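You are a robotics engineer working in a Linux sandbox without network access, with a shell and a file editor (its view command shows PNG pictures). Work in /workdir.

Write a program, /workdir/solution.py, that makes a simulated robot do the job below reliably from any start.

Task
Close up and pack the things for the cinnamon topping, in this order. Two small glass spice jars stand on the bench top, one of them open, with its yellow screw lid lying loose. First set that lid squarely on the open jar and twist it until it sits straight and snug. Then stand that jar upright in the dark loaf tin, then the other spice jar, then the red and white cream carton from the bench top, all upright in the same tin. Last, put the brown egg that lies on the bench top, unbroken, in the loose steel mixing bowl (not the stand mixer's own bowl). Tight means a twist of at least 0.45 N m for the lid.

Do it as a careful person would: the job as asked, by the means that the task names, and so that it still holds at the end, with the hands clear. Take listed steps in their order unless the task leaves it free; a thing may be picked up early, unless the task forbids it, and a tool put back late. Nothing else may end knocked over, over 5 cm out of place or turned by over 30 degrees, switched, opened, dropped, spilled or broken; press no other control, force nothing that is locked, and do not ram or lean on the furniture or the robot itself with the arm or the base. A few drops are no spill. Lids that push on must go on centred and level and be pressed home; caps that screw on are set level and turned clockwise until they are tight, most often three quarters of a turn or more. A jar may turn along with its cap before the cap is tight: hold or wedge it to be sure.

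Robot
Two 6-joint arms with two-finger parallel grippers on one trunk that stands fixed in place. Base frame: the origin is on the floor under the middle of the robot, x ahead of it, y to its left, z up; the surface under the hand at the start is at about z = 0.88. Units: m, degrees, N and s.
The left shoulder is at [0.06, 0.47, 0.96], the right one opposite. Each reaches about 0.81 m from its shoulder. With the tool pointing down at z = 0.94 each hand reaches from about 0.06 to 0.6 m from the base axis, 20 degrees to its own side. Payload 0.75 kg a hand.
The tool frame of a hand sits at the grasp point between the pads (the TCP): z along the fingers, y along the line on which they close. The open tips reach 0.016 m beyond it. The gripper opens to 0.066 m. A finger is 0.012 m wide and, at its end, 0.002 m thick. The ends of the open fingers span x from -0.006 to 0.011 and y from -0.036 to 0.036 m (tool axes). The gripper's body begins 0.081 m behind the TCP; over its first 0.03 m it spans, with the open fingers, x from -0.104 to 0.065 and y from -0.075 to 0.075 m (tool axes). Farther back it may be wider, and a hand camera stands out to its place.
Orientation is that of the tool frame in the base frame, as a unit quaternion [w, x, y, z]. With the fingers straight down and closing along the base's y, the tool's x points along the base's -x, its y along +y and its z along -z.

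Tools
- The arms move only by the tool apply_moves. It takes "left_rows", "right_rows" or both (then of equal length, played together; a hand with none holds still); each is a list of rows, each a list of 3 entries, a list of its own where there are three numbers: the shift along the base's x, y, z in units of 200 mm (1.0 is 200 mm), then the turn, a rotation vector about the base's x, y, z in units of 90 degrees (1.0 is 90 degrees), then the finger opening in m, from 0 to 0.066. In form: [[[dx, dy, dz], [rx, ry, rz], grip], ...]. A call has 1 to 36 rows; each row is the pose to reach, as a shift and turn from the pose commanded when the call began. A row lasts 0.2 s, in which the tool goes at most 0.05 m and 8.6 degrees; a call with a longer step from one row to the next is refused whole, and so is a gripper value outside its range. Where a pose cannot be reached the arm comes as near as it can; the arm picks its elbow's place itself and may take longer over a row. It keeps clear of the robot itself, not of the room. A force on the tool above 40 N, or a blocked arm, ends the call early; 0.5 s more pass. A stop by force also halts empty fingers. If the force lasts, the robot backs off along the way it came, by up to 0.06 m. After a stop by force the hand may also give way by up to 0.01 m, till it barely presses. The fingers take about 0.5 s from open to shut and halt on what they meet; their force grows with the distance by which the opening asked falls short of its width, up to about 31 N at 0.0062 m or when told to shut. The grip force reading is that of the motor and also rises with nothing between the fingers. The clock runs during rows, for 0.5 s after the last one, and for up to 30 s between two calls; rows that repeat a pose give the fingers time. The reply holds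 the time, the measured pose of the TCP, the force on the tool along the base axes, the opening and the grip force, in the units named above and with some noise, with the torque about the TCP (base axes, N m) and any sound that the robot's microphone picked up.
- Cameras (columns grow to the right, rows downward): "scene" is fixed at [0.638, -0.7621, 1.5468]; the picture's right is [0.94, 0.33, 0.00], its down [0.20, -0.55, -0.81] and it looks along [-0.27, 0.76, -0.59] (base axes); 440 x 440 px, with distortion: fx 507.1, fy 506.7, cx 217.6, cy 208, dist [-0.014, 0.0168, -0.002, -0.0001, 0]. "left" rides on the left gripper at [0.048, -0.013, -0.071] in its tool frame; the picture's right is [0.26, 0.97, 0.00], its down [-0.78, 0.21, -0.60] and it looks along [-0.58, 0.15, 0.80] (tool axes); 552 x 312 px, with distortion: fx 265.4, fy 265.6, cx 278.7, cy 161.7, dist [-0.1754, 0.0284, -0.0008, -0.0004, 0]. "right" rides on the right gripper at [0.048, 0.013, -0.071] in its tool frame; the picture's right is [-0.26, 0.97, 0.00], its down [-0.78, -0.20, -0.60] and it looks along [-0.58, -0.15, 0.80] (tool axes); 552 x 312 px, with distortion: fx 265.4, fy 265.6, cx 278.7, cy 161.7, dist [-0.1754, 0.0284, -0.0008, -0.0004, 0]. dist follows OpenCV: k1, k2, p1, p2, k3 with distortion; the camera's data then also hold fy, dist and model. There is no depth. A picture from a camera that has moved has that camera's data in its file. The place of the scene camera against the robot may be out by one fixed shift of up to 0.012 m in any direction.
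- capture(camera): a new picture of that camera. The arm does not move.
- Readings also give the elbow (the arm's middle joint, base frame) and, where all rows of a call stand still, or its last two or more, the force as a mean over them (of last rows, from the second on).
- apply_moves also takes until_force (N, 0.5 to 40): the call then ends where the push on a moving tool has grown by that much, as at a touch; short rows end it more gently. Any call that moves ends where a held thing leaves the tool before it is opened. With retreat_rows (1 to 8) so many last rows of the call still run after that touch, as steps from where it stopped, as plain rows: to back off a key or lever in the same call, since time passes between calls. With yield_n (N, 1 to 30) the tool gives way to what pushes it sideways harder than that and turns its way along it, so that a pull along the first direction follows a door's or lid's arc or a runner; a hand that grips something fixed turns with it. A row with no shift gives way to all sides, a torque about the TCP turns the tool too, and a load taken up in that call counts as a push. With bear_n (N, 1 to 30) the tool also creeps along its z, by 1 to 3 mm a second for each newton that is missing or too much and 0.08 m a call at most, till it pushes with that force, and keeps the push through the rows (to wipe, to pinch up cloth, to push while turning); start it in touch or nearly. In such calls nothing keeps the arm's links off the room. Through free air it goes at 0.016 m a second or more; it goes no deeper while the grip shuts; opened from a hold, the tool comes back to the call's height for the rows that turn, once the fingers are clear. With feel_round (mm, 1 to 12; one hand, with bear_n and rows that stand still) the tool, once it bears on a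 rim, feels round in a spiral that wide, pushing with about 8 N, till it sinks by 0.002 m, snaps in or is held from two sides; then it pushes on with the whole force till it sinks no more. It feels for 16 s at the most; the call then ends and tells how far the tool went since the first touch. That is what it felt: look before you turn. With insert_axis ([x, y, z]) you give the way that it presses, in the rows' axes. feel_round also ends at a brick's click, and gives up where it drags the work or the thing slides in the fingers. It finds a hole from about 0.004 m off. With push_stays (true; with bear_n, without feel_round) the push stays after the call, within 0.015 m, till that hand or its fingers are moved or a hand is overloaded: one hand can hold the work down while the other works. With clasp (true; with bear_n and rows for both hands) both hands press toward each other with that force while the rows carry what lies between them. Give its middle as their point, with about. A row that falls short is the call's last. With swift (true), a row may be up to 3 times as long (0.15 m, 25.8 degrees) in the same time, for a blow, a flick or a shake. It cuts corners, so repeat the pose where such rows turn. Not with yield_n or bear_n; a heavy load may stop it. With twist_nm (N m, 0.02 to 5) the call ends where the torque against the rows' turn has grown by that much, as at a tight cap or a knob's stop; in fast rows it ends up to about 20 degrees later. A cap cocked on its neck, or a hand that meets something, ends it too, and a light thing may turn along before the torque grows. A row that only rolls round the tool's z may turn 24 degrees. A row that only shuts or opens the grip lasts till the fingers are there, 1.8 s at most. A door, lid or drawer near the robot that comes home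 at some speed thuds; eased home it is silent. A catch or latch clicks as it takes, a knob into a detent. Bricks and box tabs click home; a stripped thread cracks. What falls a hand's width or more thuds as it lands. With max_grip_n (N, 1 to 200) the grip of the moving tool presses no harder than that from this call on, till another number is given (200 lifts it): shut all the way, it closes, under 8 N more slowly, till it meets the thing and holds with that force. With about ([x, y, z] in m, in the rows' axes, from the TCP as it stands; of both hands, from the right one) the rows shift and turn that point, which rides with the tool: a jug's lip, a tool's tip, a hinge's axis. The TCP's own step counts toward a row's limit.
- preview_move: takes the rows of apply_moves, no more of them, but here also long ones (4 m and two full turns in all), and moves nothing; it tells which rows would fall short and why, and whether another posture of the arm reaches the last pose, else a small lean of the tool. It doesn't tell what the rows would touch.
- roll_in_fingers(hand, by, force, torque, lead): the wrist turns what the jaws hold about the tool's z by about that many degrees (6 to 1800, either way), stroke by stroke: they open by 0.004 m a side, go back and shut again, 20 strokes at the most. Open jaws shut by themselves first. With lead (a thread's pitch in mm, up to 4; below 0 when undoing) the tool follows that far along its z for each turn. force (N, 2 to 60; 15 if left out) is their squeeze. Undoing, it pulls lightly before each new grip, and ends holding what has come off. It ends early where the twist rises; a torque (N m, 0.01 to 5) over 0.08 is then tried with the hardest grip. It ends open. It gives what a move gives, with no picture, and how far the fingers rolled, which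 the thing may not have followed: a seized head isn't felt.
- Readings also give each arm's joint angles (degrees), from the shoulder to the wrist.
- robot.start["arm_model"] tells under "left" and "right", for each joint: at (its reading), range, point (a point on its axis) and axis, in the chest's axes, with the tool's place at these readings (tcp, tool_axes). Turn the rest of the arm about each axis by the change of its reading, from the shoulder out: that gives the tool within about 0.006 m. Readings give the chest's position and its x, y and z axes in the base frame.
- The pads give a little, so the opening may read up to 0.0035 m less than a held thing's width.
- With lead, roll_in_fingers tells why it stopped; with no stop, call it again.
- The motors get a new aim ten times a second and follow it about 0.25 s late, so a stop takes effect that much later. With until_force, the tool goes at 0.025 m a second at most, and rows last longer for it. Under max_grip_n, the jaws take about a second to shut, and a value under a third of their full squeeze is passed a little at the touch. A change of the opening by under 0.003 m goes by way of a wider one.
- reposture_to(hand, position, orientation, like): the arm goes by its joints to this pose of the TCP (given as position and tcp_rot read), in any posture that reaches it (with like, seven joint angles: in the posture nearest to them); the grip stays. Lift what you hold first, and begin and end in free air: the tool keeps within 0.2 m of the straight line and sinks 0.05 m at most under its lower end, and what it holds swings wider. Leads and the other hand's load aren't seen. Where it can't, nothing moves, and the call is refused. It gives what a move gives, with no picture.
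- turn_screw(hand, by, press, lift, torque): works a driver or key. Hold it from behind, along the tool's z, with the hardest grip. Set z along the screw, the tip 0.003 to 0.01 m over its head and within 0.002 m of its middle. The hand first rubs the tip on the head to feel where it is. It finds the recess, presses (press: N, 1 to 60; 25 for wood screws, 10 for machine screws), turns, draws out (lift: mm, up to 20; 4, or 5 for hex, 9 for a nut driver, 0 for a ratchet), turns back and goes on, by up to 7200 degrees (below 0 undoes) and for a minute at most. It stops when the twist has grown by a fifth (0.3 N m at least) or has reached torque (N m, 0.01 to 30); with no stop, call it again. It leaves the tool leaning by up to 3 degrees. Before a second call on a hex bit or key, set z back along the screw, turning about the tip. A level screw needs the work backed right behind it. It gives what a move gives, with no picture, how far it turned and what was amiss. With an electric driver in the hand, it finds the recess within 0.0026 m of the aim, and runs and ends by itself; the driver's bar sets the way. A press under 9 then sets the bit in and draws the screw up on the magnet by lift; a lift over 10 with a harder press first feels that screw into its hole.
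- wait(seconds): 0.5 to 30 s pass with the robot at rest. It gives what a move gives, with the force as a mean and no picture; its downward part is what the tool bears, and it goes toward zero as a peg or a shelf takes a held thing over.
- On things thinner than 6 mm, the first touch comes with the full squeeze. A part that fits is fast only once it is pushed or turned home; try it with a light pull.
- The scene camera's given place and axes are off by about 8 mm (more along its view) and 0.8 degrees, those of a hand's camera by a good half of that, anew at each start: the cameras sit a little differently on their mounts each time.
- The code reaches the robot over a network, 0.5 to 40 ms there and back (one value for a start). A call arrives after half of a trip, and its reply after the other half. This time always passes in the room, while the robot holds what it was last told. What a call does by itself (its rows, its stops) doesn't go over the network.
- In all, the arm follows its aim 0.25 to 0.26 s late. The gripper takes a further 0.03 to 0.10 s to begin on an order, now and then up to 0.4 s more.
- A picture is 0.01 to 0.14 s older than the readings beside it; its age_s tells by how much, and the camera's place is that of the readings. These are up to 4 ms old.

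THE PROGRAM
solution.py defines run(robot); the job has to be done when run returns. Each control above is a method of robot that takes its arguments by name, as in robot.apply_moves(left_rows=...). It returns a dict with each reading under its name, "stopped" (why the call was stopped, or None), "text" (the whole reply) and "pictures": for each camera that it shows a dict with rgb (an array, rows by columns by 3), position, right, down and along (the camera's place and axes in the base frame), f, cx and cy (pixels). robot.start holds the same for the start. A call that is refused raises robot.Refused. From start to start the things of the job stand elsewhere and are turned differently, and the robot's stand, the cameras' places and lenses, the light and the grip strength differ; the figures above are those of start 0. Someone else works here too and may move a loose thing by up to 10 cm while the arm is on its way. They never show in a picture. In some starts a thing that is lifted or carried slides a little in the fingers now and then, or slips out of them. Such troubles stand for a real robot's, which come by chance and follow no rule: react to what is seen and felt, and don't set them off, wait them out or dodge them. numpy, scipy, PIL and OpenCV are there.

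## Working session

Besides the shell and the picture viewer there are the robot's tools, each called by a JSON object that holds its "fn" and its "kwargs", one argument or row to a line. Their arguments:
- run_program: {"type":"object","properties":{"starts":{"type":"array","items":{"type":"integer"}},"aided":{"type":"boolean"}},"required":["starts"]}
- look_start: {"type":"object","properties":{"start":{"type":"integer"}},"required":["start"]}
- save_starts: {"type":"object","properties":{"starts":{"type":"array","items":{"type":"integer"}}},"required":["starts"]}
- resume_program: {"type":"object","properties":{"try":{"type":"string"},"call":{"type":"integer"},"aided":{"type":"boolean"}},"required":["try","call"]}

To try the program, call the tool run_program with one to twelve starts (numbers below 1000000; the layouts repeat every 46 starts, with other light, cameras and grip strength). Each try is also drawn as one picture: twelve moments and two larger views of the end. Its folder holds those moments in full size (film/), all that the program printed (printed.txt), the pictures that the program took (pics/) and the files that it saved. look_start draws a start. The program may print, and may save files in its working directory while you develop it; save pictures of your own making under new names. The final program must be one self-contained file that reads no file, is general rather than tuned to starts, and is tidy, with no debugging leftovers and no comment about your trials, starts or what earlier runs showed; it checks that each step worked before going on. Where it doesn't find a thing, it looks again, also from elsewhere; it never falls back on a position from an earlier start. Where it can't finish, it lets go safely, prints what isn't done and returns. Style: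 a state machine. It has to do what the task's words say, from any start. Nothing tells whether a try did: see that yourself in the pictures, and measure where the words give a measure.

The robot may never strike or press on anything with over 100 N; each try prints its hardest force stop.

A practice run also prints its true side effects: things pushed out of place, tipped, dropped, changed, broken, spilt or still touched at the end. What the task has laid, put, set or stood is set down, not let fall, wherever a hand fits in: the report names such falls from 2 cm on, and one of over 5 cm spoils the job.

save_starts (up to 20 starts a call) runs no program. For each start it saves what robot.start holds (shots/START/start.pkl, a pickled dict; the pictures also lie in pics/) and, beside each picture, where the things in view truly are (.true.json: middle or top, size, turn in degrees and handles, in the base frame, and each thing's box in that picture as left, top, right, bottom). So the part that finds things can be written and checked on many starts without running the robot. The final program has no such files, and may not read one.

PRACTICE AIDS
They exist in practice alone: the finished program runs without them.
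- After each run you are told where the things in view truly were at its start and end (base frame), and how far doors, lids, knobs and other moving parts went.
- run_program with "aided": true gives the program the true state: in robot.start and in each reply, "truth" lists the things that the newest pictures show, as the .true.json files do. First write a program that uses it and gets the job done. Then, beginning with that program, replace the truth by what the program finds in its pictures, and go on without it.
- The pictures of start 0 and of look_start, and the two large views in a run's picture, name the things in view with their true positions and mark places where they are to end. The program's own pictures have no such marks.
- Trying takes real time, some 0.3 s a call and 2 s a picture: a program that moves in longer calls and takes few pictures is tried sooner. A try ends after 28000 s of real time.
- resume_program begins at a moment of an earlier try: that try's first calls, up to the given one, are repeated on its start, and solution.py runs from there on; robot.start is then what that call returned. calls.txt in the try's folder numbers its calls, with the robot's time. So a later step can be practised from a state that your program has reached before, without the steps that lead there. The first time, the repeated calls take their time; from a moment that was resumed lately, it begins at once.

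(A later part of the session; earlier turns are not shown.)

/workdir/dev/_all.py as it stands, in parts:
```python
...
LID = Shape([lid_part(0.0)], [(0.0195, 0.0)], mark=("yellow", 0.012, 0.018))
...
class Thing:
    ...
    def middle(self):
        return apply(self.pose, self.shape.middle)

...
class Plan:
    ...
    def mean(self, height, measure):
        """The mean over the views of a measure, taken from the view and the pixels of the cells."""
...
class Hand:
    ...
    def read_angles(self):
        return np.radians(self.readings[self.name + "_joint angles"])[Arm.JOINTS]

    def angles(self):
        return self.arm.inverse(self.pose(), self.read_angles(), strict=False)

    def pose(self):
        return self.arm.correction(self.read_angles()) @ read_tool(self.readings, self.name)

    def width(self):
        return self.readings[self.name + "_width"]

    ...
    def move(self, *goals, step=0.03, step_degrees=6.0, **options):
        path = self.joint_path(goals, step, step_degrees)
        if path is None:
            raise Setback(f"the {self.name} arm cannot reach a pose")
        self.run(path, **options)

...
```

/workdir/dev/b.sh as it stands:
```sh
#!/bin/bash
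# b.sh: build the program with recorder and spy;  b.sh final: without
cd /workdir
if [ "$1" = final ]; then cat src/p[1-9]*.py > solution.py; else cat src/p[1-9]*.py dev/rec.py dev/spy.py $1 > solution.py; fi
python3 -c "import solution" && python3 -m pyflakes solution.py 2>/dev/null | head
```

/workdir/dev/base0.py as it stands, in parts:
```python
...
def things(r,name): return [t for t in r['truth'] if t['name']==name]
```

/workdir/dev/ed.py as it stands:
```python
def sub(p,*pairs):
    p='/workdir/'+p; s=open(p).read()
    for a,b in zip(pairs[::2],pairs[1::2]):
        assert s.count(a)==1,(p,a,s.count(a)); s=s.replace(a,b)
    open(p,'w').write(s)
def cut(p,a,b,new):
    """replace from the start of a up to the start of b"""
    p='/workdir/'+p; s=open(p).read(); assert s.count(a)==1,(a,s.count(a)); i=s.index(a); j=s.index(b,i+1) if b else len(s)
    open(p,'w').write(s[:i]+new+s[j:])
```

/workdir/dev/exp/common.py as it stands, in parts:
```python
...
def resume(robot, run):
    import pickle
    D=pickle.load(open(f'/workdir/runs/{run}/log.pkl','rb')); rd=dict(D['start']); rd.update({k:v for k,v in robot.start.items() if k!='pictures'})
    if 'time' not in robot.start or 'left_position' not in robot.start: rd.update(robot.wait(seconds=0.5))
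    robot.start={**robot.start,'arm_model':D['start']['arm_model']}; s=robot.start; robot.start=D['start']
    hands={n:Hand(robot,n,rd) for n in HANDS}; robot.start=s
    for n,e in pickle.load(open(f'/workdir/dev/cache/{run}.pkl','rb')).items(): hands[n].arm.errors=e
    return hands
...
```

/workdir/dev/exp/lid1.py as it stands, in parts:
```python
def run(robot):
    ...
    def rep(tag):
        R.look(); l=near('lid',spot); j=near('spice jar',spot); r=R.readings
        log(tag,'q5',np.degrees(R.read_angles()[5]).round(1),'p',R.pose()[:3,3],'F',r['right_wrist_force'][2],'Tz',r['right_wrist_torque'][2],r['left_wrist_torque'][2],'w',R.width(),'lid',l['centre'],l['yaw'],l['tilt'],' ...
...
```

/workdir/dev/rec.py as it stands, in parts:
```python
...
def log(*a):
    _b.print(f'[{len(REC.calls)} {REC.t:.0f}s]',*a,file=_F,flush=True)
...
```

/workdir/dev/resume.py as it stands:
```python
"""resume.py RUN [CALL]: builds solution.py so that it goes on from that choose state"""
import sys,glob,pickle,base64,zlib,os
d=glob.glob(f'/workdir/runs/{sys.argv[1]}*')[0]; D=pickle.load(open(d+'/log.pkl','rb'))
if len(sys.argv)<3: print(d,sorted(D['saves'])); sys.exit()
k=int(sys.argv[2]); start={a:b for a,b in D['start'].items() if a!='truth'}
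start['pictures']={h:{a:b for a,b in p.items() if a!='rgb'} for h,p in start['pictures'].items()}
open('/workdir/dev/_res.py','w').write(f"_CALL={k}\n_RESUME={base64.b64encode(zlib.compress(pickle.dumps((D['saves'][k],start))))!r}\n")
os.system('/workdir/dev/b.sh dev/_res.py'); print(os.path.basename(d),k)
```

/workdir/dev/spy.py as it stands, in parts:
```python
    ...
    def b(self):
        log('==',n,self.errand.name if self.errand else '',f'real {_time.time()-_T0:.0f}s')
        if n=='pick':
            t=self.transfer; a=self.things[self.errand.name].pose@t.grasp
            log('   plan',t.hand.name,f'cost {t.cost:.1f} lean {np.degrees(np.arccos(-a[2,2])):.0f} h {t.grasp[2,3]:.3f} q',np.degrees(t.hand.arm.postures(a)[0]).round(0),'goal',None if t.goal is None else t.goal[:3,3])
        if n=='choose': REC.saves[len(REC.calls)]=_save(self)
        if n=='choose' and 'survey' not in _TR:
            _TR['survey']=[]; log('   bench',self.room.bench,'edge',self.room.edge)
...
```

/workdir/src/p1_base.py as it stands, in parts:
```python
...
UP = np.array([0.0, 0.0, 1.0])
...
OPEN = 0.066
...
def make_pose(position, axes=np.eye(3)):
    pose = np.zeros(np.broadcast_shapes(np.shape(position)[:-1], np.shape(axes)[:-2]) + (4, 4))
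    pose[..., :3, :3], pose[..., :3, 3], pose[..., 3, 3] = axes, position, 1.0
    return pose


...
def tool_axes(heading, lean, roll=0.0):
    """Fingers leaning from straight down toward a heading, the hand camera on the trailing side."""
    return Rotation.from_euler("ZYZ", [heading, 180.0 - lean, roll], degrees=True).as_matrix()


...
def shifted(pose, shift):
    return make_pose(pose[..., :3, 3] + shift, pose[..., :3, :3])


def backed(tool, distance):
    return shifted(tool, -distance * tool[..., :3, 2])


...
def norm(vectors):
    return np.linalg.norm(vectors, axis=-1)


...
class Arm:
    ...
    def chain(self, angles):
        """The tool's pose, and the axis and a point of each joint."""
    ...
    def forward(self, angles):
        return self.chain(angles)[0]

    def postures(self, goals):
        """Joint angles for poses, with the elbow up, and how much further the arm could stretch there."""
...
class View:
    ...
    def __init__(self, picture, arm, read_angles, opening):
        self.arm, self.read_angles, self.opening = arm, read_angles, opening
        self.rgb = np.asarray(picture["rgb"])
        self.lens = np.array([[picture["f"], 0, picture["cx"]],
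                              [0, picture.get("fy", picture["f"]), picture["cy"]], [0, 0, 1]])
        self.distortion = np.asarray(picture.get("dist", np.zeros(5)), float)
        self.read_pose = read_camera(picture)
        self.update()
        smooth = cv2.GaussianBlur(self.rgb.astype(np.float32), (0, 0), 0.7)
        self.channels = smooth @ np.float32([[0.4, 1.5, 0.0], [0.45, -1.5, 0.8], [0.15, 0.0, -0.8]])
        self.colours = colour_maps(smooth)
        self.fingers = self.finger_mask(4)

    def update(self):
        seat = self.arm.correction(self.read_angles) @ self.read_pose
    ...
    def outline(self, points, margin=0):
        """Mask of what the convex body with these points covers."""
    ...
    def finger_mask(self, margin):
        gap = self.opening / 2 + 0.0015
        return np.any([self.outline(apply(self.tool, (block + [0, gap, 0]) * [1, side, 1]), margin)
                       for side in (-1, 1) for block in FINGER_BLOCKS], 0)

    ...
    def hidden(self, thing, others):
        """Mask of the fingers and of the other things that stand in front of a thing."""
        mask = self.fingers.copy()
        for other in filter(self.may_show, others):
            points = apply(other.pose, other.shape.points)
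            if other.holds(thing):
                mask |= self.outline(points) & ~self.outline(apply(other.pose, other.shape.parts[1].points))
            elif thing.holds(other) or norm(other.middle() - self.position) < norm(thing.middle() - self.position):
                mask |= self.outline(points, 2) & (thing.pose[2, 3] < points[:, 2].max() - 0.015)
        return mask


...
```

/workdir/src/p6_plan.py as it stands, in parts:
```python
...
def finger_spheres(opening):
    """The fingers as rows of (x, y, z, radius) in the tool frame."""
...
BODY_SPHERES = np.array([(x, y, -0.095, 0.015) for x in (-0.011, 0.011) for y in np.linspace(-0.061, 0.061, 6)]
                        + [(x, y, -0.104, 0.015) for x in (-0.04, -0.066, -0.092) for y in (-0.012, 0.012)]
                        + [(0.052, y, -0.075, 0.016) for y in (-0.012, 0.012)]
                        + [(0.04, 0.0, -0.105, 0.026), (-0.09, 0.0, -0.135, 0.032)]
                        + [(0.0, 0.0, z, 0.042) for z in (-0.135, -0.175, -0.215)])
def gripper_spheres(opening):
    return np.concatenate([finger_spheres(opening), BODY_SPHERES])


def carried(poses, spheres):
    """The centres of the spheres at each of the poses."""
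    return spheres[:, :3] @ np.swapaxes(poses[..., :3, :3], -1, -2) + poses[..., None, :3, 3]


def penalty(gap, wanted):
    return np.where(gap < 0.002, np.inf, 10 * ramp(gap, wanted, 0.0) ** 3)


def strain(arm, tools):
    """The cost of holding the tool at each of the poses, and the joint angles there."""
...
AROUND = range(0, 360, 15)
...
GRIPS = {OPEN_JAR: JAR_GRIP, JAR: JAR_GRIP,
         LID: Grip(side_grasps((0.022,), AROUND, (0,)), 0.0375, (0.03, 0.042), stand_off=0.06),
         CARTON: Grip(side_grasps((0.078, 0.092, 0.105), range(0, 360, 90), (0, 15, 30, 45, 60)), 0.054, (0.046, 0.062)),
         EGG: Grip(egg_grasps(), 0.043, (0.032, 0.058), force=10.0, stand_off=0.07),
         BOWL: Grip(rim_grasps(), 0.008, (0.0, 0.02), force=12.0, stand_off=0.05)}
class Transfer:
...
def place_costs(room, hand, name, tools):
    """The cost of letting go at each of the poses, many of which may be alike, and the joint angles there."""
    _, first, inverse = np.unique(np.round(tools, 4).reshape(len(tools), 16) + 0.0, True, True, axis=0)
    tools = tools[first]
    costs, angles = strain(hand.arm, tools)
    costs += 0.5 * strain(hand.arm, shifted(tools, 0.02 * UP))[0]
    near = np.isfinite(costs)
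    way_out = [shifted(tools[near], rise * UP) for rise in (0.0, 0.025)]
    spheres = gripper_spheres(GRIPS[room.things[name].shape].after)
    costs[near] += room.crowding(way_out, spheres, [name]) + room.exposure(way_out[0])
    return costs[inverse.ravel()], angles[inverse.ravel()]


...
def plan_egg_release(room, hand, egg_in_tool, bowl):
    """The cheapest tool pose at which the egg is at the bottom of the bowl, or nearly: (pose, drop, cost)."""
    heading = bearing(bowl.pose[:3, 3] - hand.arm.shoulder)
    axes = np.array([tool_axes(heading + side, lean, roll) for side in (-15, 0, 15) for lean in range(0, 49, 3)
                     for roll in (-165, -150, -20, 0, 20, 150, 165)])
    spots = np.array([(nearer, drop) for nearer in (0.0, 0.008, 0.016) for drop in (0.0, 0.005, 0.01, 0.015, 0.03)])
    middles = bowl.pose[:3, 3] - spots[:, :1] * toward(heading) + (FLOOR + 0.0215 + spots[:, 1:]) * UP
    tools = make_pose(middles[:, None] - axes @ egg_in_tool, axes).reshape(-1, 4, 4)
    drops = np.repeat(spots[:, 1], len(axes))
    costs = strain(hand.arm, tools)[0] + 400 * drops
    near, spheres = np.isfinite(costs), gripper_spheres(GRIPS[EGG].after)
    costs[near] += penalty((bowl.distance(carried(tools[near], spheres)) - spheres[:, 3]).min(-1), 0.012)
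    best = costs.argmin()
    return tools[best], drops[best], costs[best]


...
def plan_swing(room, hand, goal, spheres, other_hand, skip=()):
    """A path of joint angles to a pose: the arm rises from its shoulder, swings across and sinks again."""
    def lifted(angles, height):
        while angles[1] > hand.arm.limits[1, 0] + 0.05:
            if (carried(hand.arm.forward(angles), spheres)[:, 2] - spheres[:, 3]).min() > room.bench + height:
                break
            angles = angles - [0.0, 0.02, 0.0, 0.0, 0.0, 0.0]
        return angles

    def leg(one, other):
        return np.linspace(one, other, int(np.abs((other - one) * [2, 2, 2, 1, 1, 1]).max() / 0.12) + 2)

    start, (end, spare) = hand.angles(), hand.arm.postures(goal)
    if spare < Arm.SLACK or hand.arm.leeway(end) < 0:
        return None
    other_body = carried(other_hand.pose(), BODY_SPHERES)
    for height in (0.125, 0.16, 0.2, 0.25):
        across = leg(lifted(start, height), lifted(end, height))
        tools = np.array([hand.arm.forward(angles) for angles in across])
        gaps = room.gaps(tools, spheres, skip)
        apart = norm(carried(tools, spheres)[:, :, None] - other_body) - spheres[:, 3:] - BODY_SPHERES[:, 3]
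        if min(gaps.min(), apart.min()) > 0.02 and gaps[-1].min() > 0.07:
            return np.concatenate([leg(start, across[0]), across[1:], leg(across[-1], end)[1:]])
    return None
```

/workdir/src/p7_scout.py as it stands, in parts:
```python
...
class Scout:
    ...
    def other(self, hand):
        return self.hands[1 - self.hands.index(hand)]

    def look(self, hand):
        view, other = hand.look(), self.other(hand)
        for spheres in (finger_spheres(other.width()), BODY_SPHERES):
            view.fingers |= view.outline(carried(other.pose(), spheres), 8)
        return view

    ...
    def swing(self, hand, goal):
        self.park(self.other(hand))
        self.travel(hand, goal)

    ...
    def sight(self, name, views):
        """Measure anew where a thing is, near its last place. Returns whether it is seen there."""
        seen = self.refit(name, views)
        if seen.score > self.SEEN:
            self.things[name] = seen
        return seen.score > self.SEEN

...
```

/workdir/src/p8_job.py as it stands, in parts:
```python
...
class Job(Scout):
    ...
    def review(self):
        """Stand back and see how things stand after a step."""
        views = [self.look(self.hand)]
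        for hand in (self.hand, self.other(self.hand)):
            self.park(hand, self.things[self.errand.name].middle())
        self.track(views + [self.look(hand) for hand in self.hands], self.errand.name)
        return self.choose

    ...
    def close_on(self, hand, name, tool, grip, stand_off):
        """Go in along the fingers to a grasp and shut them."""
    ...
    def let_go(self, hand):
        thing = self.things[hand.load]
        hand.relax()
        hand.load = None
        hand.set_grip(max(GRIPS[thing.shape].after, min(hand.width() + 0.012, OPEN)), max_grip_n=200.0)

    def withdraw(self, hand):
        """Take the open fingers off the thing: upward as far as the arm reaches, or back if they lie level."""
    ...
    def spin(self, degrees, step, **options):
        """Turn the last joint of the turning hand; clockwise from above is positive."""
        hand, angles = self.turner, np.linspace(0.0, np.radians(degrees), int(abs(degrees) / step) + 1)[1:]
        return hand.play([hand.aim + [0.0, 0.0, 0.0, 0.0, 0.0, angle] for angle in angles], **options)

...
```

View /workdir/m2.png

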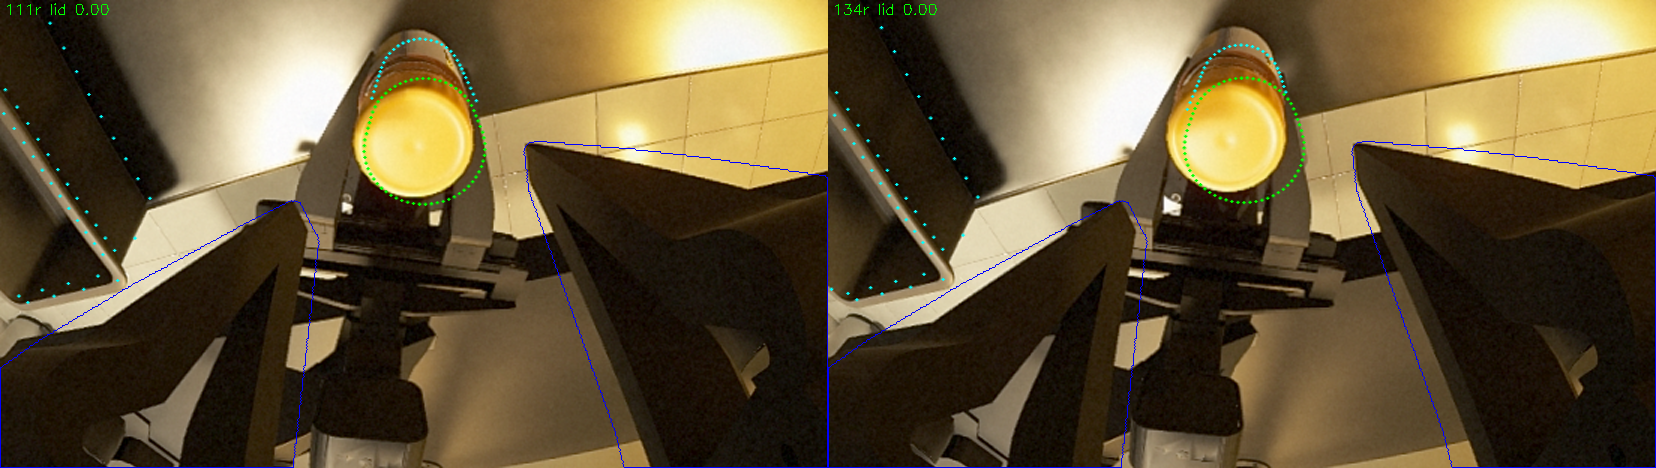

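```bash
cd /workdir && sed -n '/NOT SEEN/,+22p' runs/019_start12/out.txt | cut -c1-170 | head -24; echo; sed -n '/== pick egg/,$p' runs/019_start2/out.txt | cut -c1-170; echo;  sed -n '/== pick egg/,$p' runs/019_start6/out.txt | cut -c1-170
```

```text
[105 206s]    sight lid [105] d [0.  0.  0.3] [ 0.3392 -0.1477  0.9713] tilt0 s0.00 NOT SEEN
[105 206s] !! Setback in tighten: the lid is not seen on the jar
[105 206s] == recover open jar real 315s
[106 208s]       r [ 0.3389 -0.1474  1.1049] err [-0.2 -0.2  0.2] 0.2 F [-12. -14. -12.] w 0.0591  
[108 210s]       grip l 0.054 w 0.0538 0.1 [ 0.3479 -0.1501  0.9263] 
[109 212s]       l [ 0.2901 -0.1356  0.9253] err [ 0.2 -0.7 -1.3] 0.2 F [  3. -27.  -9.] w 0.0538  
[109 212s] == review open jar real 324s
[111 214s]       l [ 0.3281 -0.0807  1.0883] err [  58.2 -460.7  -81.7] 74.0 F [-3. 23. -4.] w 0.054  stopped in row 10 (left hand): the force on the tool passed its limi
[111 214s] !! Setback in review: the left arm was stopped: stopped in row 10 (left hand): the force on the tool passed its limit at 40 N (the readings are from after the 
[111 214s] == recover open jar real 328s
[111 214s] == review open jar real 328s
[113 216s]       l [ 0.3269 -0.0744  1.0948] err [  56.9 -454.3  -75.3] 71.9 F [-3. 10. -1.] w 0.0563  stopped in row 5 (left hand): the force on the tool passed its limi
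[113 216s] !! Setback in review: the left arm was stopped: stopped in row 5 (left hand): the force on the tool passed its limit at 40 N (the readings are from after the s
[113 216s] == recover open jar real 330s
[113 216s] == review open jar real 330s
[115 217s]       l [ 0.3223 -0.0678  1.101 ] err [  52.3 -447.8  -69. ] 69.1 F [-3. 14. -3.] w 0.0543  stopped in row 4 (left hand): the force on the tool passed its limi
[115 217s] !! Setback in review: the left arm was stopped: stopped in row 4 (left hand): the force on the tool passed its limit at 40 N (the readings are from after the s
[115 217s] == recover open jar real 333s
[115 217s] == review open jar real 333s
[116 217s] !! Setback in review: the left hand has no free way
[116 217s] == recover open jar real 334s
[116 217s] == review open jar real 334s
[117 217s] !! Setback in review: the left hand has no free way

[306 580s] == pick egg real 966s
[306 580s]    plan right cost 0.9 lean 0 h 0.025 q [ 30.  17.  96.  -0.  66. -32.] goal None
[307 584s]       l [0.2692 0.38   1.17  ] err [-0.9 -0.1  0. ] 0.4 F [7. 0. 9.] w 0.0659  
[308 588s]       r [ 0.4269 -0.2601  0.9764] err [ 0.6  2.5 -0.9] 0.4 F [-11.  -7.  -3.] w 0.0651  
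[309 588s]    sight egg [309] d [ 0.3  0.1 -0.4] [ 0.4252 -0.2652  0.8813] tilt0 s0.76 
[310 589s]       r [ 0.4272 -0.2622  0.9765] err [ 0.6  0.3 -0.3] 0.2 F [16. 10.  3.] w 0.0651  
[311 591s]       r [ 0.4258 -0.2625  0.9077] err [-0.8  0.   0.9] 0.3 F [4. 1. 6.] w 0.0651  
[312 594s]       grip r 0.0 w 0.0407 7.7 [ 0.4248 -0.2626  0.9053] 
[313 596s]       r [ 0.4245 -0.263   0.9173] err [-0.4 -0.4 -3. ] 0.6 F [ -2.  -1. -10.] w 0.0407  
[313 596s] == carry_egg egg real 988s
[314 596s]       truth egg [0.419, -0.27, 0.911] 144.0 107
[314 596s]    load egg [314] w 0.0407 slid(tool) [0.1 0.5 0.2] [-0.  -0.7  0. ] [ 0.4229 -0.2646  0.8931] tilt0 s0.63 
[316 604s]       r [ 0.6144 -0.1928  1.0431] err [-0.2 -0.8  6.4] 0.3 F [-15.  -7.  -6.] w 0.04  
[317 604s]       truth egg [0.613, -0.197, 1.039] -30.0 86
[317 604s]    load egg [317] w 0.04 slid(tool) [-0.2 -0.8 -1.4] [0.  2.2 0. ] [ 0.6236 -0.185   1.0236] tilt27 s0.57 
[318 604s]    track bowl [317, 318] d [ 1. -0. -1.] 0.66 wide [ 1. -0. -0.] 0.61
[319 607s]       r [ 0.6141 -0.1906  1.0371] err [ -4.4  -2.4 101.5] 116.8 F [-9. -4. -6.] w 0.04  stopped in row 11 (right hand): the force on the tool passed its limit 
[319 607s] !! Setback in carry_egg: the right arm was stopped: stopped in row 11 (right hand): the force on the tool passed its limit at 40 N (the readings are from after
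[319 607s] == recover egg real 1014s
[319 607s] == carry_egg egg real 1014s
[320 607s]       truth egg [0.612, -0.196, 1.033] 18.0 106
[320 607s]    load egg [320] w 0.04 slid(tool) [-0.4  0.4 -0.1] [ 0.  -1.4  0. ] [ 0.6219 -0.184   1.0169] tilt26 s0.64 
[321 607s]    track bowl [320, 321] d [ 0. -1. -0.] 0.64 wide [ 0. -1. -0.] 0.59
[322 610s]       r [ 0.6142 -0.1936  1.0519] err [-1.6 -2.2 16.4] 1.7 F [3. 2. 6.] w 0.04  
[323 610s]       truth egg [0.613, -0.198, 1.048] -31.0 86
[323 610s]    load egg [323] w 0.04 slid(tool) [ 0.4 -0.5  0.6] [-0.  -3.5  0. ] [ 0.6233 -0.1872  1.0315] tilt24 s0.58 
[324 610s]    track bowl [323, 324] d [ 0. -0. -0.] 0.66 wide [ 0.  0. -0.] 0.64
[326 622s]       r [ 0.6174 -0.1874  0.9312] err [-0.9  1.  -4.9] 0.7 F [-30. -17.  -6.] w 0.04  
[327 623s]       r [ 0.6177 -0.189   0.9305] err [0.8 0.1 3.4] 0.4 F [-32. -16.  -7.] w 0.04  
[328 624s]       r [ 0.6173 -0.1881  0.9316] err [0.5 0.9 4.5] 0.4 F [-6. -4. -5.] w 0.04  
[329 626s]       r [ 0.6173 -0.1883  0.9317] err [0.4 0.8 4.7] 0.5 F [12.  6.  1.] w 0.04  
[330 627s]       r [ 0.6167 -0.1896  0.9249] err [-0.2 -0.5 -2.2] 0.3 F [19. 11.  5.] w 0.04  
[331 628s]       r [ 0.6172 -0.189   0.9211] err [ 0.3  0.  -6. ] 0.7 F [-33. -17.  -7.] w 0.04  
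[332 629s]       r [ 0.6168 -0.1895  0.9121] err [-0.  -0.4  1.1] 0.4 F [34. 18.  4.] w 0.04 press 
[334 631s]       grip r 0.055999999999999994 w 0.0562 0.1 [ 0.6173 -0.1897  0.912 ] 
[335 633s]       r [ 0.6185 -0.1892  1.0249] err [  3.9   1.2 -11. ] 0.9 F [-2. -2. -4.] w 0.0562  
[335 633s] == review egg real 1065s
[336 633s]       truth egg [0.62, -0.195, 0.903] -100.0 107
[337 640s]       r [ 0.2646 -0.3811  1.18  ] err [-5.4 -1.1 10. ] 0.7 F [ 4.  4. 10.] w 0.0562  
[339 640s]    track bowl [339] d [-4. -2.  3.] 0.66 wide [-0.  0.  1.] 0.57
[339 640s]    track egg [336] d [-2. -3.  3.] 0.52 wide [-2. -3.  3.] 0.50
[339 640s] == choose egg real 1077s
[339 640s] !! The job is done.

[196 382s] == pick egg real 633s
[196 382s]    plan right cost 0.8 lean 0 h 0.025 q [ 33. -13. 136.  -0.  58. -15.] goal None
[197 385s]       l [0.2705 0.3813 1.1699] err [ 0.5  1.4 -0.2] 0.3 F [ 8. -1.  9.] w 0.0661  
[198 390s]       r [ 0.2636 -0.3379  0.9765] err [-0.1  1.8  0.2] 0.4 F [-2. -3.  4.] w 0.0655  
[199 390s]    sight egg [199] d [ 0.  -1.4 -0.2] [ 0.2617 -0.3433  0.8806] tilt0 s0.74 
[200 391s]       r [ 0.2645 -0.3415  0.9764] err [ 0.9 -0.4  0.3] 0.2 F [2. 3. 1.] w 0.0655  
[201 394s]       r [ 0.2628 -0.3417  0.9058] err [-0.8 -0.7 -0.3] 0.3 F [1. 1. 8.] w 0.0655  
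[202 396s]       grip r 0.0 w 0.04 8.0 [ 0.2625 -0.3419  0.9047] 
[203 398s]       r [ 0.2617 -0.3423  0.9183] err [-0.8 -0.3 -1.3] 0.4 F [  1.  -1. -10.] w 0.0397  
[203 398s] == carry_egg egg real 653s
[204 398s]       truth egg [0.266, -0.345, 0.913] -44.0 98
[204 398s]    load egg [204] w 0.0397 slid(tool) [-0.3  1.1  0.3] [ 0.  -1.1 -0. ] [ 0.2601 -0.3423  0.8939] tilt1 s0.71 
[207 407s]       r [ 0.622  -0.2321  1.0327] err [-0.2 -0.2  3.4] 0.5 F [-19.  -8.  -7.] w 0.0397  
[208 407s]       truth egg [0.629, -0.235, 1.027] 89.0 78
[208 407s]    load egg [208] w 0.0397 slid(tool) [-1.1  0.2  0.6] [ 0.  -3.4 -0. ] [ 0.6298 -0.2308  1.0089] tilt18 s0.44 
[209 407s]    track bowl [208, 209] d [ 1. -1.  2.] 0.62 wide [ 1. -0.  2.] 0.56
[210 410s]       r [ 0.6274 -0.2306  0.9295] err [ 1.4 -0.1 -2.5] 0.3 F [-4. -2.  2.] w 0.0397  
[211 411s]       r [ 0.6243 -0.23    0.9239] err [-0.2  1.1  0.4] 0.2 F [-30. -14.  -6.] w 0.0397  
[212 413s]       r [ 0.6254 -0.2311  0.912 ] err [ 0.8 -0.   7.5] 0.6 F [30. 14.  5.] w 0.0397 press 
[214 415s]       grip r 0.055999999999999994 w 0.0557 0.2 [ 0.6251 -0.2314  0.9124] 
[215 417s]       r [ 0.6227 -0.2302  1.0235] err [-0.2  1.7 -6.8] 0.8 F [10.  5.  6.] w 0.0557  
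[215 417s] == review egg real 694s
[216 417s]       truth egg [0.635, -0.233, 0.903] 77.0 98
[217 424s]       r [ 0.2693 -0.3793  1.1784] err [-0.7  0.7  8.4] 0.6 F [4. 5. 9.] w 0.0557  
[219 424s]    track bowl [219] d [-3. -2.  4.] 0.60 wide [ 2. -1.  1.] 0.52
[219 424s]    track egg [216] d [-2. -2.  5.] 0.46 wide [-2. -2.  2.] 0.47
[219 424s] == choose egg real 704s
[219 424s] !! The job is done.
```

```bash
cd /workdir && for s in 2 6; do grep "spin\|grip . 0.0 " runs/019_start$s/out.txt | tail -16 | cut -c1-130; done; grep -h "SEARCH\|wide" runs/019_start{2,6,10}/out.txt | cut -c1-130 | awk '{ if ($0 ~ /SEARCH/) print prev "\n" $0; prev=$0 }' | head -20; grep -h "  load" runs/019_start{2,6}/out.txt | cut -c1-150
```

```text
[207 437s]       spin (45, 3) q5 23.7 [ 0.2846 -0.1176  0.9829] Tz 0.07 0.09 w 0.0381 
[208 440s]       spin (45, 3) q5 69.0 [ 0.2843 -0.1175  0.9825] Tz 0.08 -0.03 w 0.0381 
[209 444s]       spin (45, 3) q5 100.0 [ 0.284  -0.1171  0.982 ] Tz -0.15 0.09 w 0.0381 stopped in row 12 (right hand): the torq
[210 444s]       spin (2.5, 2.5) q5 100.2 [ 0.284  -0.1171  0.982 ] Tz 0.45 -0.06 w 0.0381 
[211 445s]       spin (2.5, 2.5) q5 101.9 [ 0.2836 -0.1169  0.982 ] Tz 0.63 -0.24 w 0.0381 
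[212 446s]       spin (2.5, 2.5) q5 104.9 [ 0.2828 -0.1167  0.9822] Tz 0.56 -0.23 w 0.0381 
[213 446s]       spin (2.5, 2.5) q5 108.2 [ 0.2824 -0.1162  0.9821] Tz 0.31 -0.05 w 0.0381 
[214 447s]       spin (2.5, 2.5) q5 110.4 [ 0.2819 -0.1159  0.982 ] Tz 0.45 -0.14 w 0.0381 
[215 448s]       spin (2.5, 2.5) q5 112.7 [ 0.2815 -0.1155  0.9821] Tz 0.46 -0.36 w 0.0381 
[216 449s]       spin (2.5, 2.5) q5 114.9 [ 0.281  -0.1152  0.982 ] Tz 0.55 -0.19 w 0.0381 
[217 449s]       spin (2.5, 2.5) q5 117.8 [ 0.2804 -0.115   0.982 ] Tz 0.53 -0.22 w 0.0381 
[218 450s]       spin (2.5, 2.5) q5 119.3 [ 0.2805 -0.1155  0.9821] Tz 0.68 -0.27 w 0.0381 
[240 493s]       grip l 0.0 w 0.0411 31.1 [ 0.2805 -0.1176  0.9481] 
[265 527s]       grip l 0.0 w 0.0422 30.3 [0.2887 0.3769 0.9355] 
[288 559s]       grip l 0.0 w 0.0555 31.2 [0.3965 0.3453 0.959 ] 
[312 594s]       grip r 0.0 w 0.0407 7.7 [ 0.4248 -0.2626  0.9053] 
[55 141s]       grip r 0.0 w 0.0374 28.0 [ 0.3057 -0.0667  0.9006] 
[80 180s]       grip l 0.0 w 0.0389 28.1 [ 0.2728 -0.1269  0.9198] 
[88 195s]       grip r 0.0 w 0.0374 28.2 [ 0.2695 -0.123   0.988 ] 
[90 200s]       spin (45, 3) q5 -104.0 [ 0.271  -0.1244  0.9875] Tz 0.1 -0.39 w 0.0374 
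[91 204s]       spin (45, 3) q5 -58.5 [ 0.2707 -0.1253  0.9869] Tz 0.06 -0.29 w 0.0374 
[92 207s]       spin (45, 3) q5 -13.2 [ 0.2697 -0.1246  0.9863] Tz 0.04 -0.21 w 0.0374 
[93 211s]       spin (45, 3) q5 31.7 [ 0.2685 -0.1239  0.9856] Tz 0.02 0.14 w 0.0374 
[94 214s]       spin (45, 3) q5 76.5 [ 0.2679 -0.1226  0.9855] Tz 0.07 0.15 w 0.0374 
[95 218s]       spin (45, 3) q5 112.5 [ 0.2673 -0.1214  0.9852] Tz -0.2 -0.12 w 0.0374 stopped in row 14 (right hand): the torq
[96 219s]       spin (2.5, 2.5) q5 112.8 [ 0.2674 -0.1213  0.9852] Tz 0.4 -0.23 w 0.0374 
[97 220s]       spin (2.5, 2.5) q5 114.2 [ 0.267  -0.1214  0.9852] Tz 0.74 -0.39 w 0.0374 
[131 292s]       grip l 0.0 w 0.0412 28.4 [ 0.2744 -0.1245  0.9495] 
[152 324s]       grip l 0.0 w 0.0418 28.2 [0.2897 0.2307 0.9327] 
[177 359s]       grip l 0.0 w 0.0554 28.1 [0.4034 0.3503 0.9556] 
[202 396s]       grip r 0.0 w 0.04 8.0 [ 0.2625 -0.3419  0.9047] 
[111 247s]    track open jar [106, 110, 111] d [-3.  5.  2.] 0.37 wide [0. 8. 3.] 0.44
[111 247s]    SEARCH open jar
[181 359s]    track lid [176] d [3. 4. 2.] 0.14 wide [ 8.  2. -0.] 0.26
[181 359s]    SEARCH lid
[54 134s]    load open jar [54] w 0.0418 slid(tool) [0.4 0.6 0.4] [-0.  -1.4  0. ] [ 0.3852 -0.046   0.8879] tilt0 s0.75 
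[57 137s]    load open jar [57] w 0.0411 slid(tool) [ 0.5 -0.2 22.9] [-0.  1. -0.] [ 0.2896 -0.1132  0.8799] tilt1 s0.75 
[60 139s]    load open jar [60] w 0.0411 slid(tool) [ 0.4  0.3 -0.7] [-0.  -0.7 -0. ] [ 0.2852 -0.1214  0.8933] tilt0 s0.73 
[83 172s]    load lid [83] w 0.0377 slid(tool) [-0.3  0.5  1. ] [ 0.   0.8 -0. ] [ 0.3089 -0.0179  1.0033] tilt1 s0.61 
[86 175s]    load lid [86] w 0.0377 slid(tool) [-0.2 -0.1 -0.2] [ 0.  -0.9  0. ] [ 0.2867 -0.1196  1.0034] tilt1 s0.66 
[242 496s]    load open jar [242] w 0.0377 slid(tool) [17.   1.4 32.6] [ 0.  -0.7  0. ] [ 0.2779 -0.1207  0.9316] tilt1 s0.54 
[245 500s]    load open jar [245] w 0.0377 slid(tool) [ 1.6  0.2 -2. ] [0.  2.4 0. ] [0.4105 0.0798 0.9685] tilt3 s0.62 
[267 530s]    load other jar [267] w 0.0422 slid(tool) [ 0.2  0.7 -1.9] [-0.  -1.1 -0. ] [0.2902 0.3768 0.9722] tilt1 s0.60 
[270 534s]    load other jar [270] w 0.0422 slid(tool) [-0.2 -0.   0.1] [-0.   0.1 -0. ] [0.4154 0.1418 0.9722] tilt1 s0.64 
[290 561s]    load carton [290] w 0.0555 slid(tool) [0.2 1.2 4.1] [ 0.  -0.9  0. ] [0.3992 0.3409 0.9628] tilt1 s0.59 
[293 564s]    load carton [293] w 0.0555 slid(tool) [-0.1 -0.3 -0.9] [-0. -0. -0.] [0.4224 0.2146 0.9643] tilt1 s0.59 
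[314 596s]    load egg [314] w 0.0407 slid(tool) [0.1 0.5 0.2] [-0.  -0.7  0. ] [ 0.4229 -0.2646  0.8931] tilt0 s0.63 
[317 604s]    load egg [317] w 0.04 slid(tool) [-0.2 -0.8 -1.4] [0.  2.2 0. ] [ 0.6236 -0.185   1.0236] tilt27 s0.57 
[320 607s]    load egg [320] w 0.04 slid(tool) [-0.4  0.4 -0.1] [ 0.  -1.4  0. ] [ 0.6219 -0.184   1.0169] tilt26 s0.64 
[323 610s]    load egg [323] w 0.04 slid(tool) [ 0.4 -0.5  0.6] [-0.  -3.5  0. ] [ 0.6233 -0.1872  1.0315] tilt24 s0.58 
[57 144s]    load lid [57] w 0.0374 slid(tool) [-2.   0.   2.1] [ 0.  -0.6 -0. ] [ 0.3048 -0.0692  1.0024] tilt0 s0.43 
[59 146s]    load lid [59] w 0.0374 slid(tool) [ 1.4 -0.  -2.7] [-0.   0.1 -0. ] [ 0.2691 -0.1277  1.0044] tilt0 s0.66 
[61 148s]    load lid [61] w 0.0374 slid(tool) [ 0.2  0.1 -0.2] [-0.   0.4  0. ] [ 0.2671 -0.13    1.0048] tilt0 s0.74 
[133 294s]    load open jar [133] w 0.0412 slid(tool) [-0.7  2.1  0. ] [-0.  -0.6  0. ] [ 0.269  -0.1225  0.9643] tilt1 s0.44 
[136 298s]    load open jar [136] w 0.0412 slid(tool) [ 0.1 -0.1 -0. ] [0.  0.7 0. ] [0.4224 0.0377 0.9681] tilt1 s0.45 
[154 326s]    load other jar [154] w 0.0418 slid(tool) [ 0.6  2.4 -0.7] [0.  0.3 0. ] [0.2851 0.2358 0.9687] tilt1 s0.63 
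[157 330s]    load other jar [157] w 0.0418 slid(tool) [-0.4  0.3 -0.5] [ 0.  -0.1 -0. ] [0.4252 0.1    0.9691] tilt1 s0.60 
[179 361s]    load carton [179] w 0.0554 slid(tool) [-0.6  3.2 -0.9] [ 0.  -0.5  0. ] [0.3991 0.3519 0.9655] tilt1 s0.49 
[182 364s]    load carton [182] w 0.0554 slid(tool) [-0.4 -0.6  0.5] [-0.  -0.5 -0. ] [0.4277 0.1727 0.9665] tilt1 s0.48 
[204 398s]    load egg [204] w 0.0397 slid(tool) [-0.3  1.1  0.3] [ 0.  -1.1 -0. ] [ 0.2601 -0.3423  0.8939] tilt1 s0.71 
[208 407s]    load egg [208] w 0.0397 slid(tool) [-1.1  0.2  0.6] [ 0.  -3.4 -0. ] [ 0.6298 -0.2308  1.0089] tilt18 s0.44 
```

```bash
cd /workdir && python3 - <<'EOF'
import sys; sys.path.insert(0,'dev')
from ed import *
sub('src/p1_base.py','''        self.fingers = self.finger_mask(4)

''','''        self.fingers, self.other_hand = self.finger_mask(4), []

''','''        """Mask of the fingers and of the other things that stand in front of a thing."""
        mask = self.fingers.copy()
''','''        """Mask of the fingers, and of the other hand and the other things where they stand before a thing."""
        mask = self.fingers.copy()
        for points in self.other_hand:
            if norm(points.mean(0) - self.position) < norm(thing.middle() - self.position) - 0.02:
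                mask |= self.outline(points, 8)
''')
sub('src/p7_scout.py','''        for spheres in (finger_spheres(other.width()), BODY_SPHERES):
            view.fingers |= view.outline(carried(other.pose(), spheres), 8)
''','''        view.other_hand = [carried(other.pose(), spheres) for spheres in (finger_spheres(other.width()), BODY_SPHERES)]
''')
cut('src/p6_plan.py','    other_body = carried(',None,'''    other_body = arm_body(other_hand.arm, other_hand.angles())
    for height in (0.125, 0.16, 0.2, 0.25):
        across = leg(lifted(start, height), lifted(end, height))
        path = np.concatenate([leg(start, across[0]), across[1:], leg(across[-1], end)[1:]])
        gaps = room.gaps(np.array([hand.arm.forward(angles) for angles in across]), spheres, skip)
        bodies = np.array([arm_body(hand.arm, angles) for angles in path])
        apart = (norm(bodies[:, :, None, :3] - other_body[:, :3]) - bodies[:, :, 3:] - other_body[:, 3]).min((1, 2))
        if gaps.min() > 0.02 and gaps[-1].min() > 0.07 and apart.min() > min(0.02, apart[0] - 0.002):
            return path
    return None
''')
sub('src/p6_plan.py','''def penalty(''','''def arm_body(arm, angles):
    """The spheres of the open hand and of the forearm, in the base frame."""
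    tool, _, points = arm.chain(angles)
    spheres = gripper_spheres(OPEN)
    return np.r_[np.c_[carried(tool, spheres), spheres[:, 3]], np.c_[np.linspace(points[2], points[4], 7), [0.04] * 7]]


def penalty(''',
'''    costs = strain(hand.arm, tools)[0] + 400 * drops
''','''    costs, angles = strain(hand.arm, tools)
    costs += 400 * drops + 0.15 * np.abs(angles[:, 5] - hand.angles()[5])
''')
sub('src/p8_job.py','''        for hand in (self.hand, self.other(self.hand)):
''','''        for hand in sorted(self.hands, key=lambda hand: -hand.pose()[2, 3]):
''')
open('dev/x_torque.py','w').write('''
def _tighten(self):
    hand, grip = self.turner, GRIPS[LID]
    axes = np.array([tool_axes(heading, 0) for heading in AROUND])
    def grab():
        hand.grip = grip.before
        tools = make_pose(self.things["lid"].pose[:3, 3] + 0.017 * UP, axes)
        first = np.abs(hand.arm.postures(tools)[0][:, 5] + np.radians(145)).argmin()
        self.swing(hand, backed(tools[first], 0.04)); self.sight("lid", [self.look(hand)])
        self.close_on(hand, "lid", make_pose(self.things["lid"].pose[:3, 3] + 0.017 * UP, axes[first]), grip, 0.04)
        hand.move(shifted(hand.pose(), -0.008 * UP), free=False)
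    def tr():
        self.look(hand); log('   T',[(t['name'],t['centre'][2],t.get('yaw')) for t in REC.truth if t['name'] in('lid','spice jar') and t['centre'][1]<0])
    grab(); tr()
    while not self.spin(45,3,twist_nm=0.2) and hand.read_angles()[5]<2: pass
    log(self.readings['text'][:300]); tr()
    for tw in (0.3,0.4,0.45,0.5):
        self.spin(15,1,twist_nm=tw); log(tw,(self.readings['stopped'] or '')[:150]); tr()
    self.let_go(hand); self.withdraw(hand); grab(); tr()
    for tw in (0.5,0.55,0.6,0.65,0.7):
        self.spin(30,1,twist_nm=tw); log(tw,(self.readings['stopped'] or '')[:150]); tr()
    for tw in (0.3,0.4,0.45,0.5,0.55,0.6):
        s=self.spin(-15,1,twist_nm=tw); log(-tw,(self.readings['stopped'] or '')[:150]); tr()
        if not s: break
    self.let_go(hand); self.withdraw(hand)
Job.tighten=_tighten
''')
sub('dev/resume.py',"os.system('/workdir/dev/b.sh dev/_res.py')","os.system(f\"/workdir/dev/b.sh 'dev/_res.py {' '.join(sys.argv[3:])}'\")")
EOF
python3 dev/resume.py 019_start6; grep -n "== hold_jar" runs/019_start6/out.txt | head -2
```

```text
/workdir/runs/019_start6 [47, 73, 123, 147, 169, 196, 219]
45:[73 165s] == hold_jar lid real 230s
```

```bash
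cd /workdir && python3 dev/resume.py 019_start6 73 dev/x_torque.py
```

```text
019_start6 73
```

{"fn": "resume_program", "kwargs": {
  "try": "019_start6",
  "call": 73,
  "aided": true
}}

```text
start 6: the program ran to its end; ended at 287 s after 64 calls; force stops 0; side effects: cinnamon is still touched; picture: runs/020_start6/film.png
truly, at the start (base frame, m): spice jar middle [0.273, -0.133, 0.93], turned 174.0 degrees; tin top [0.427, 0.105, 0.884], turned -93.0 degrees; spice jar middle [0.289, 0.227, 0.93], turned -7.0 degrees; single cream carton middle [0.402, 0.346, 0.946], turned -38.0 degrees; egg middle [0.268, -0.345, 0.899], turned -45.0 degrees; bowl top [0.638, -0.232, 0.884], turned 31.0 degrees; lid middle [0.289, 0.227, 0.974], turned -7.0 degrees; lid middle [0.31, -0.07, 0.889], turned -90.0 degrees; loaf tin middle [0.427, 0.105, 0.915], turned -93.0 degrees; lid middle [0.402, 0.346, 1.011], turned -38.0 degrees; raw bun middle [0.616, 0.13, 0.902]
truly, at the end (base frame, m): spice jar middle [0.258, -0.116, 0.932], turned 128.0 degrees; tin top [0.427, 0.105, 0.884], turned -93.0 degrees; spice jar middle [0.289, 0.227, 0.93], turned -7.0 degrees; single cream carton middle [0.402, 0.346, 0.946], turned -38.0 degrees; egg middle [0.268, -0.345, 0.899], turned -45.0 degrees; bowl top [0.638, -0.232, 0.884], turned 31.0 degrees; lid middle [0.261, -0.119, 0.976], turned 36.0 degrees; loaf tin middle [0.427, 0.105, 0.915], turned -93.0 degrees; top steel cabinet drawer middle [0.514, -0.005, 0.745], slid to 0.0 (shut 0.0, open 0.475); lid middle [0.289, 0.227, 0.974], turned -7.0 degrees; steel mixing bowl middle [0.638, -0.232, 0.927], turned 31.0 degrees; raw bun middle [0.616, 0.13, 0.902]
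truly, parts that move: top steel cabinet drawer slides from 0 (shut) to 475 (open) mm: 0 at the start, 0 to 0 on the way, 0 at the end; second steel cabinet drawer slides from 0 (shut) to 475 (open) mm: 0 at the start, 0 to 0 on the way, 0 at the end
Not done: screw the lid on tight; stand the open jar in the tin; stand the other jar in the tin; stand the carton in the tin; put the egg in the bowl
```

```bash
cd /workdir; sed -n '/== tighten/,$p' runs/020_start6/out.txt | grep -v "truth\|  r \[\|  l \[" | cut -c1-150 | sed "s/stopped in row/row/; s/(right hand): //; s/('spice jar', /J(/; s/('lid', /L(/"
```

```text
(no output)
```

```bash
cd /workdir && sed -n '/grip l 0.0/,$p' runs/020_start6/out.txt | grep -v "truth\|  r \[\|  l \[" | cut -c1-150 | sed "s/stopped in row/row/; s/(right hand): //; s/('spice jar', /J(/; s/('lid', /L(/; s/^\[[0-9]* [0-9]*s\] *//; s/ w 0.03.*//; s/; the comm.*//"
```

```text
grip l 0.0
sight lid [84] d [0.3 5.6 1.5] [ 0.2677 -0.1243  0.9685] tilt0 s0.54 
grip r 0.0
T [J(0.93, 175.0), L(0.977, -15.0)]
spin (45, 3) q5 -103.6 [ 0.2685 -0.1238  0.9828] Tz 0.04 -0.06
spin (45, 3) q5 -58.3 [ 0.2685 -0.1239  0.9824] Tz 0.1 -0.1
spin (45, 3) q5 -13.4 [ 0.2688 -0.1238  0.9819] Tz 0.04 0.0
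spin (45, 3) q5 31.6 [ 0.269  -0.1244  0.9817] Tz 0.05 0.12
spin (45, 3) q5 76.3 [ 0.2689 -0.1243  0.9811] Tz 0.06 -0.06
spin (45, 3) q5 103.4 [ 0.2684 -0.1243  0.9807] Tz -0.23 -0.1
time: 217.6
left_position: [0.2812, -0.1228, 0.9176]
left_tcp_rot: [0.679, 0.179, 0.692, -0.169]
left_wrist_force: [-1.3, 5.2, 1.4]
left_wrist_torque: [0.06, -0.01, -0.1]
left_width: 0.0386
left_grasp_force: 28.1
left_joint angles: [84.8, 49.3, 0.0, 79.7, -111.8, 63.5, 133.2]
left_elbow: [0.0842, 0.
T [J(0.93, 174.0), L(0.975, 93.0)]
spin (15, 1) q5 104.4 [ 0.2681 -0.1243  0.9807] Tz -0.04 -0.08
0.3 row 5 the torque grew by the amount asked
T [J(0.93, 173.0), L(0.975, 92.0)]
spin (15, 1) q5 107.3 [ 0.2678 -0.1245  0.9808] Tz 0.07 -0.12
0.4 row 6 the torque grew by the amount asked
T [J(0.93, 172.0), L(0.975, 89.0)]
spin (15, 1) q5 111.2 [ 0.2667 -0.1238  0.9807] Tz 0.05 -0.17
0.45 row 7 the torque grew by the amount asked
T [J(0.93, 171.0), L(0.975, 85.0)]
spin (15, 1) q5 113.0 [ 0.2664 -0.1237  0.9806] Tz 0.14 -0.18
0.5 row 6 the torque grew by the amount asked
T [J(0.93, 171.0), L(0.975, 84.0)]
grip r 0.050499999999999996 w 0.0505 0.1 [ 0.2662 -0.1233  0.9811] 
sight lid [111] d [ 0.8 -0.6 -2.7] [ 0.2682 -0.1244  0.9658] tilt0 s0.52 
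grip r 0.0
T [J(0.93, 171.0), L(0.975, 84.0)]
spin (30, 1) q5 -146.8 [ 0.2679 -0.1236  0.9824] Tz 0.02 -0.2
0.5 row 4 the torque grew by the amount asked
T [J(0.93, 171.0), L(0.975, 83.0)]
spin (30, 1) q5 -146.4 [ 0.2679 -0.1236  0.9825] Tz 0.07 -0.21
0.55 row 4 the torque grew by the amount asked
T [J(0.93, 171.0), L(0.975, 83.0)]
spin (30, 1) q5 -141.8 [ 0.2674 -0.1234  0.9822] Tz 0.14 -0.25
0.6 row 9 the torque grew by the amount asked
T [J(0.93, 169.0), L(0.975, 78.0)]
spin (30, 1) q5 -113.5 [ 0.2609 -0.1195  0.9824] Tz 0.6 -0.34
0.65 
T [J(0.93, 142.0), L(0.975, 51.0)]
spin (30, 1) q5 -82.5 [ 0.2582 -0.1191  0.9832] Tz 0.43 -0.35
0.7 
T [J(0.931, 114.0), L(0.976, 21.0)]
spin (-15, 1) q5 -83.3 [ 0.2589 -0.1185  0.9834] Tz 0.05 0.06
-0.3 row 6 the torque grew by the amount asked
T [J(0.931, 114.0), L(0.976, 22.0)]
spin (-15, 1) q5 -83.7 [ 0.259  -0.1184  0.9833] Tz 0.0 0.1
-0.4 row 4 the torque grew by the amount asked
T [J(0.931, 115.0), L(0.976, 22.0)]
spin (-15, 1) q5 -84.1 [ 0.2589 -0.1183  0.9833] Tz 0.07 0.12
-0.45 row 4 the torque grew by the amount asked
T [J(0.931, 115.0), L(0.976, 23.0)]
spin (-15, 1) q5 -97.7 [ 0.2564 -0.1154  0.9833] Tz -0.31 0.31
-0.5 
T [J(0.931, 128.0), L(0.976, 36.0)]
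grip r 0.050499999999999996 w 0.0505 0.0 [ 0.2564 -0.115   0.9838] 
!! Not done: screw the lid on tight; stand the open jar in the tin; stand the other jar in the tin; stand the carton in the tin; put the eg
```

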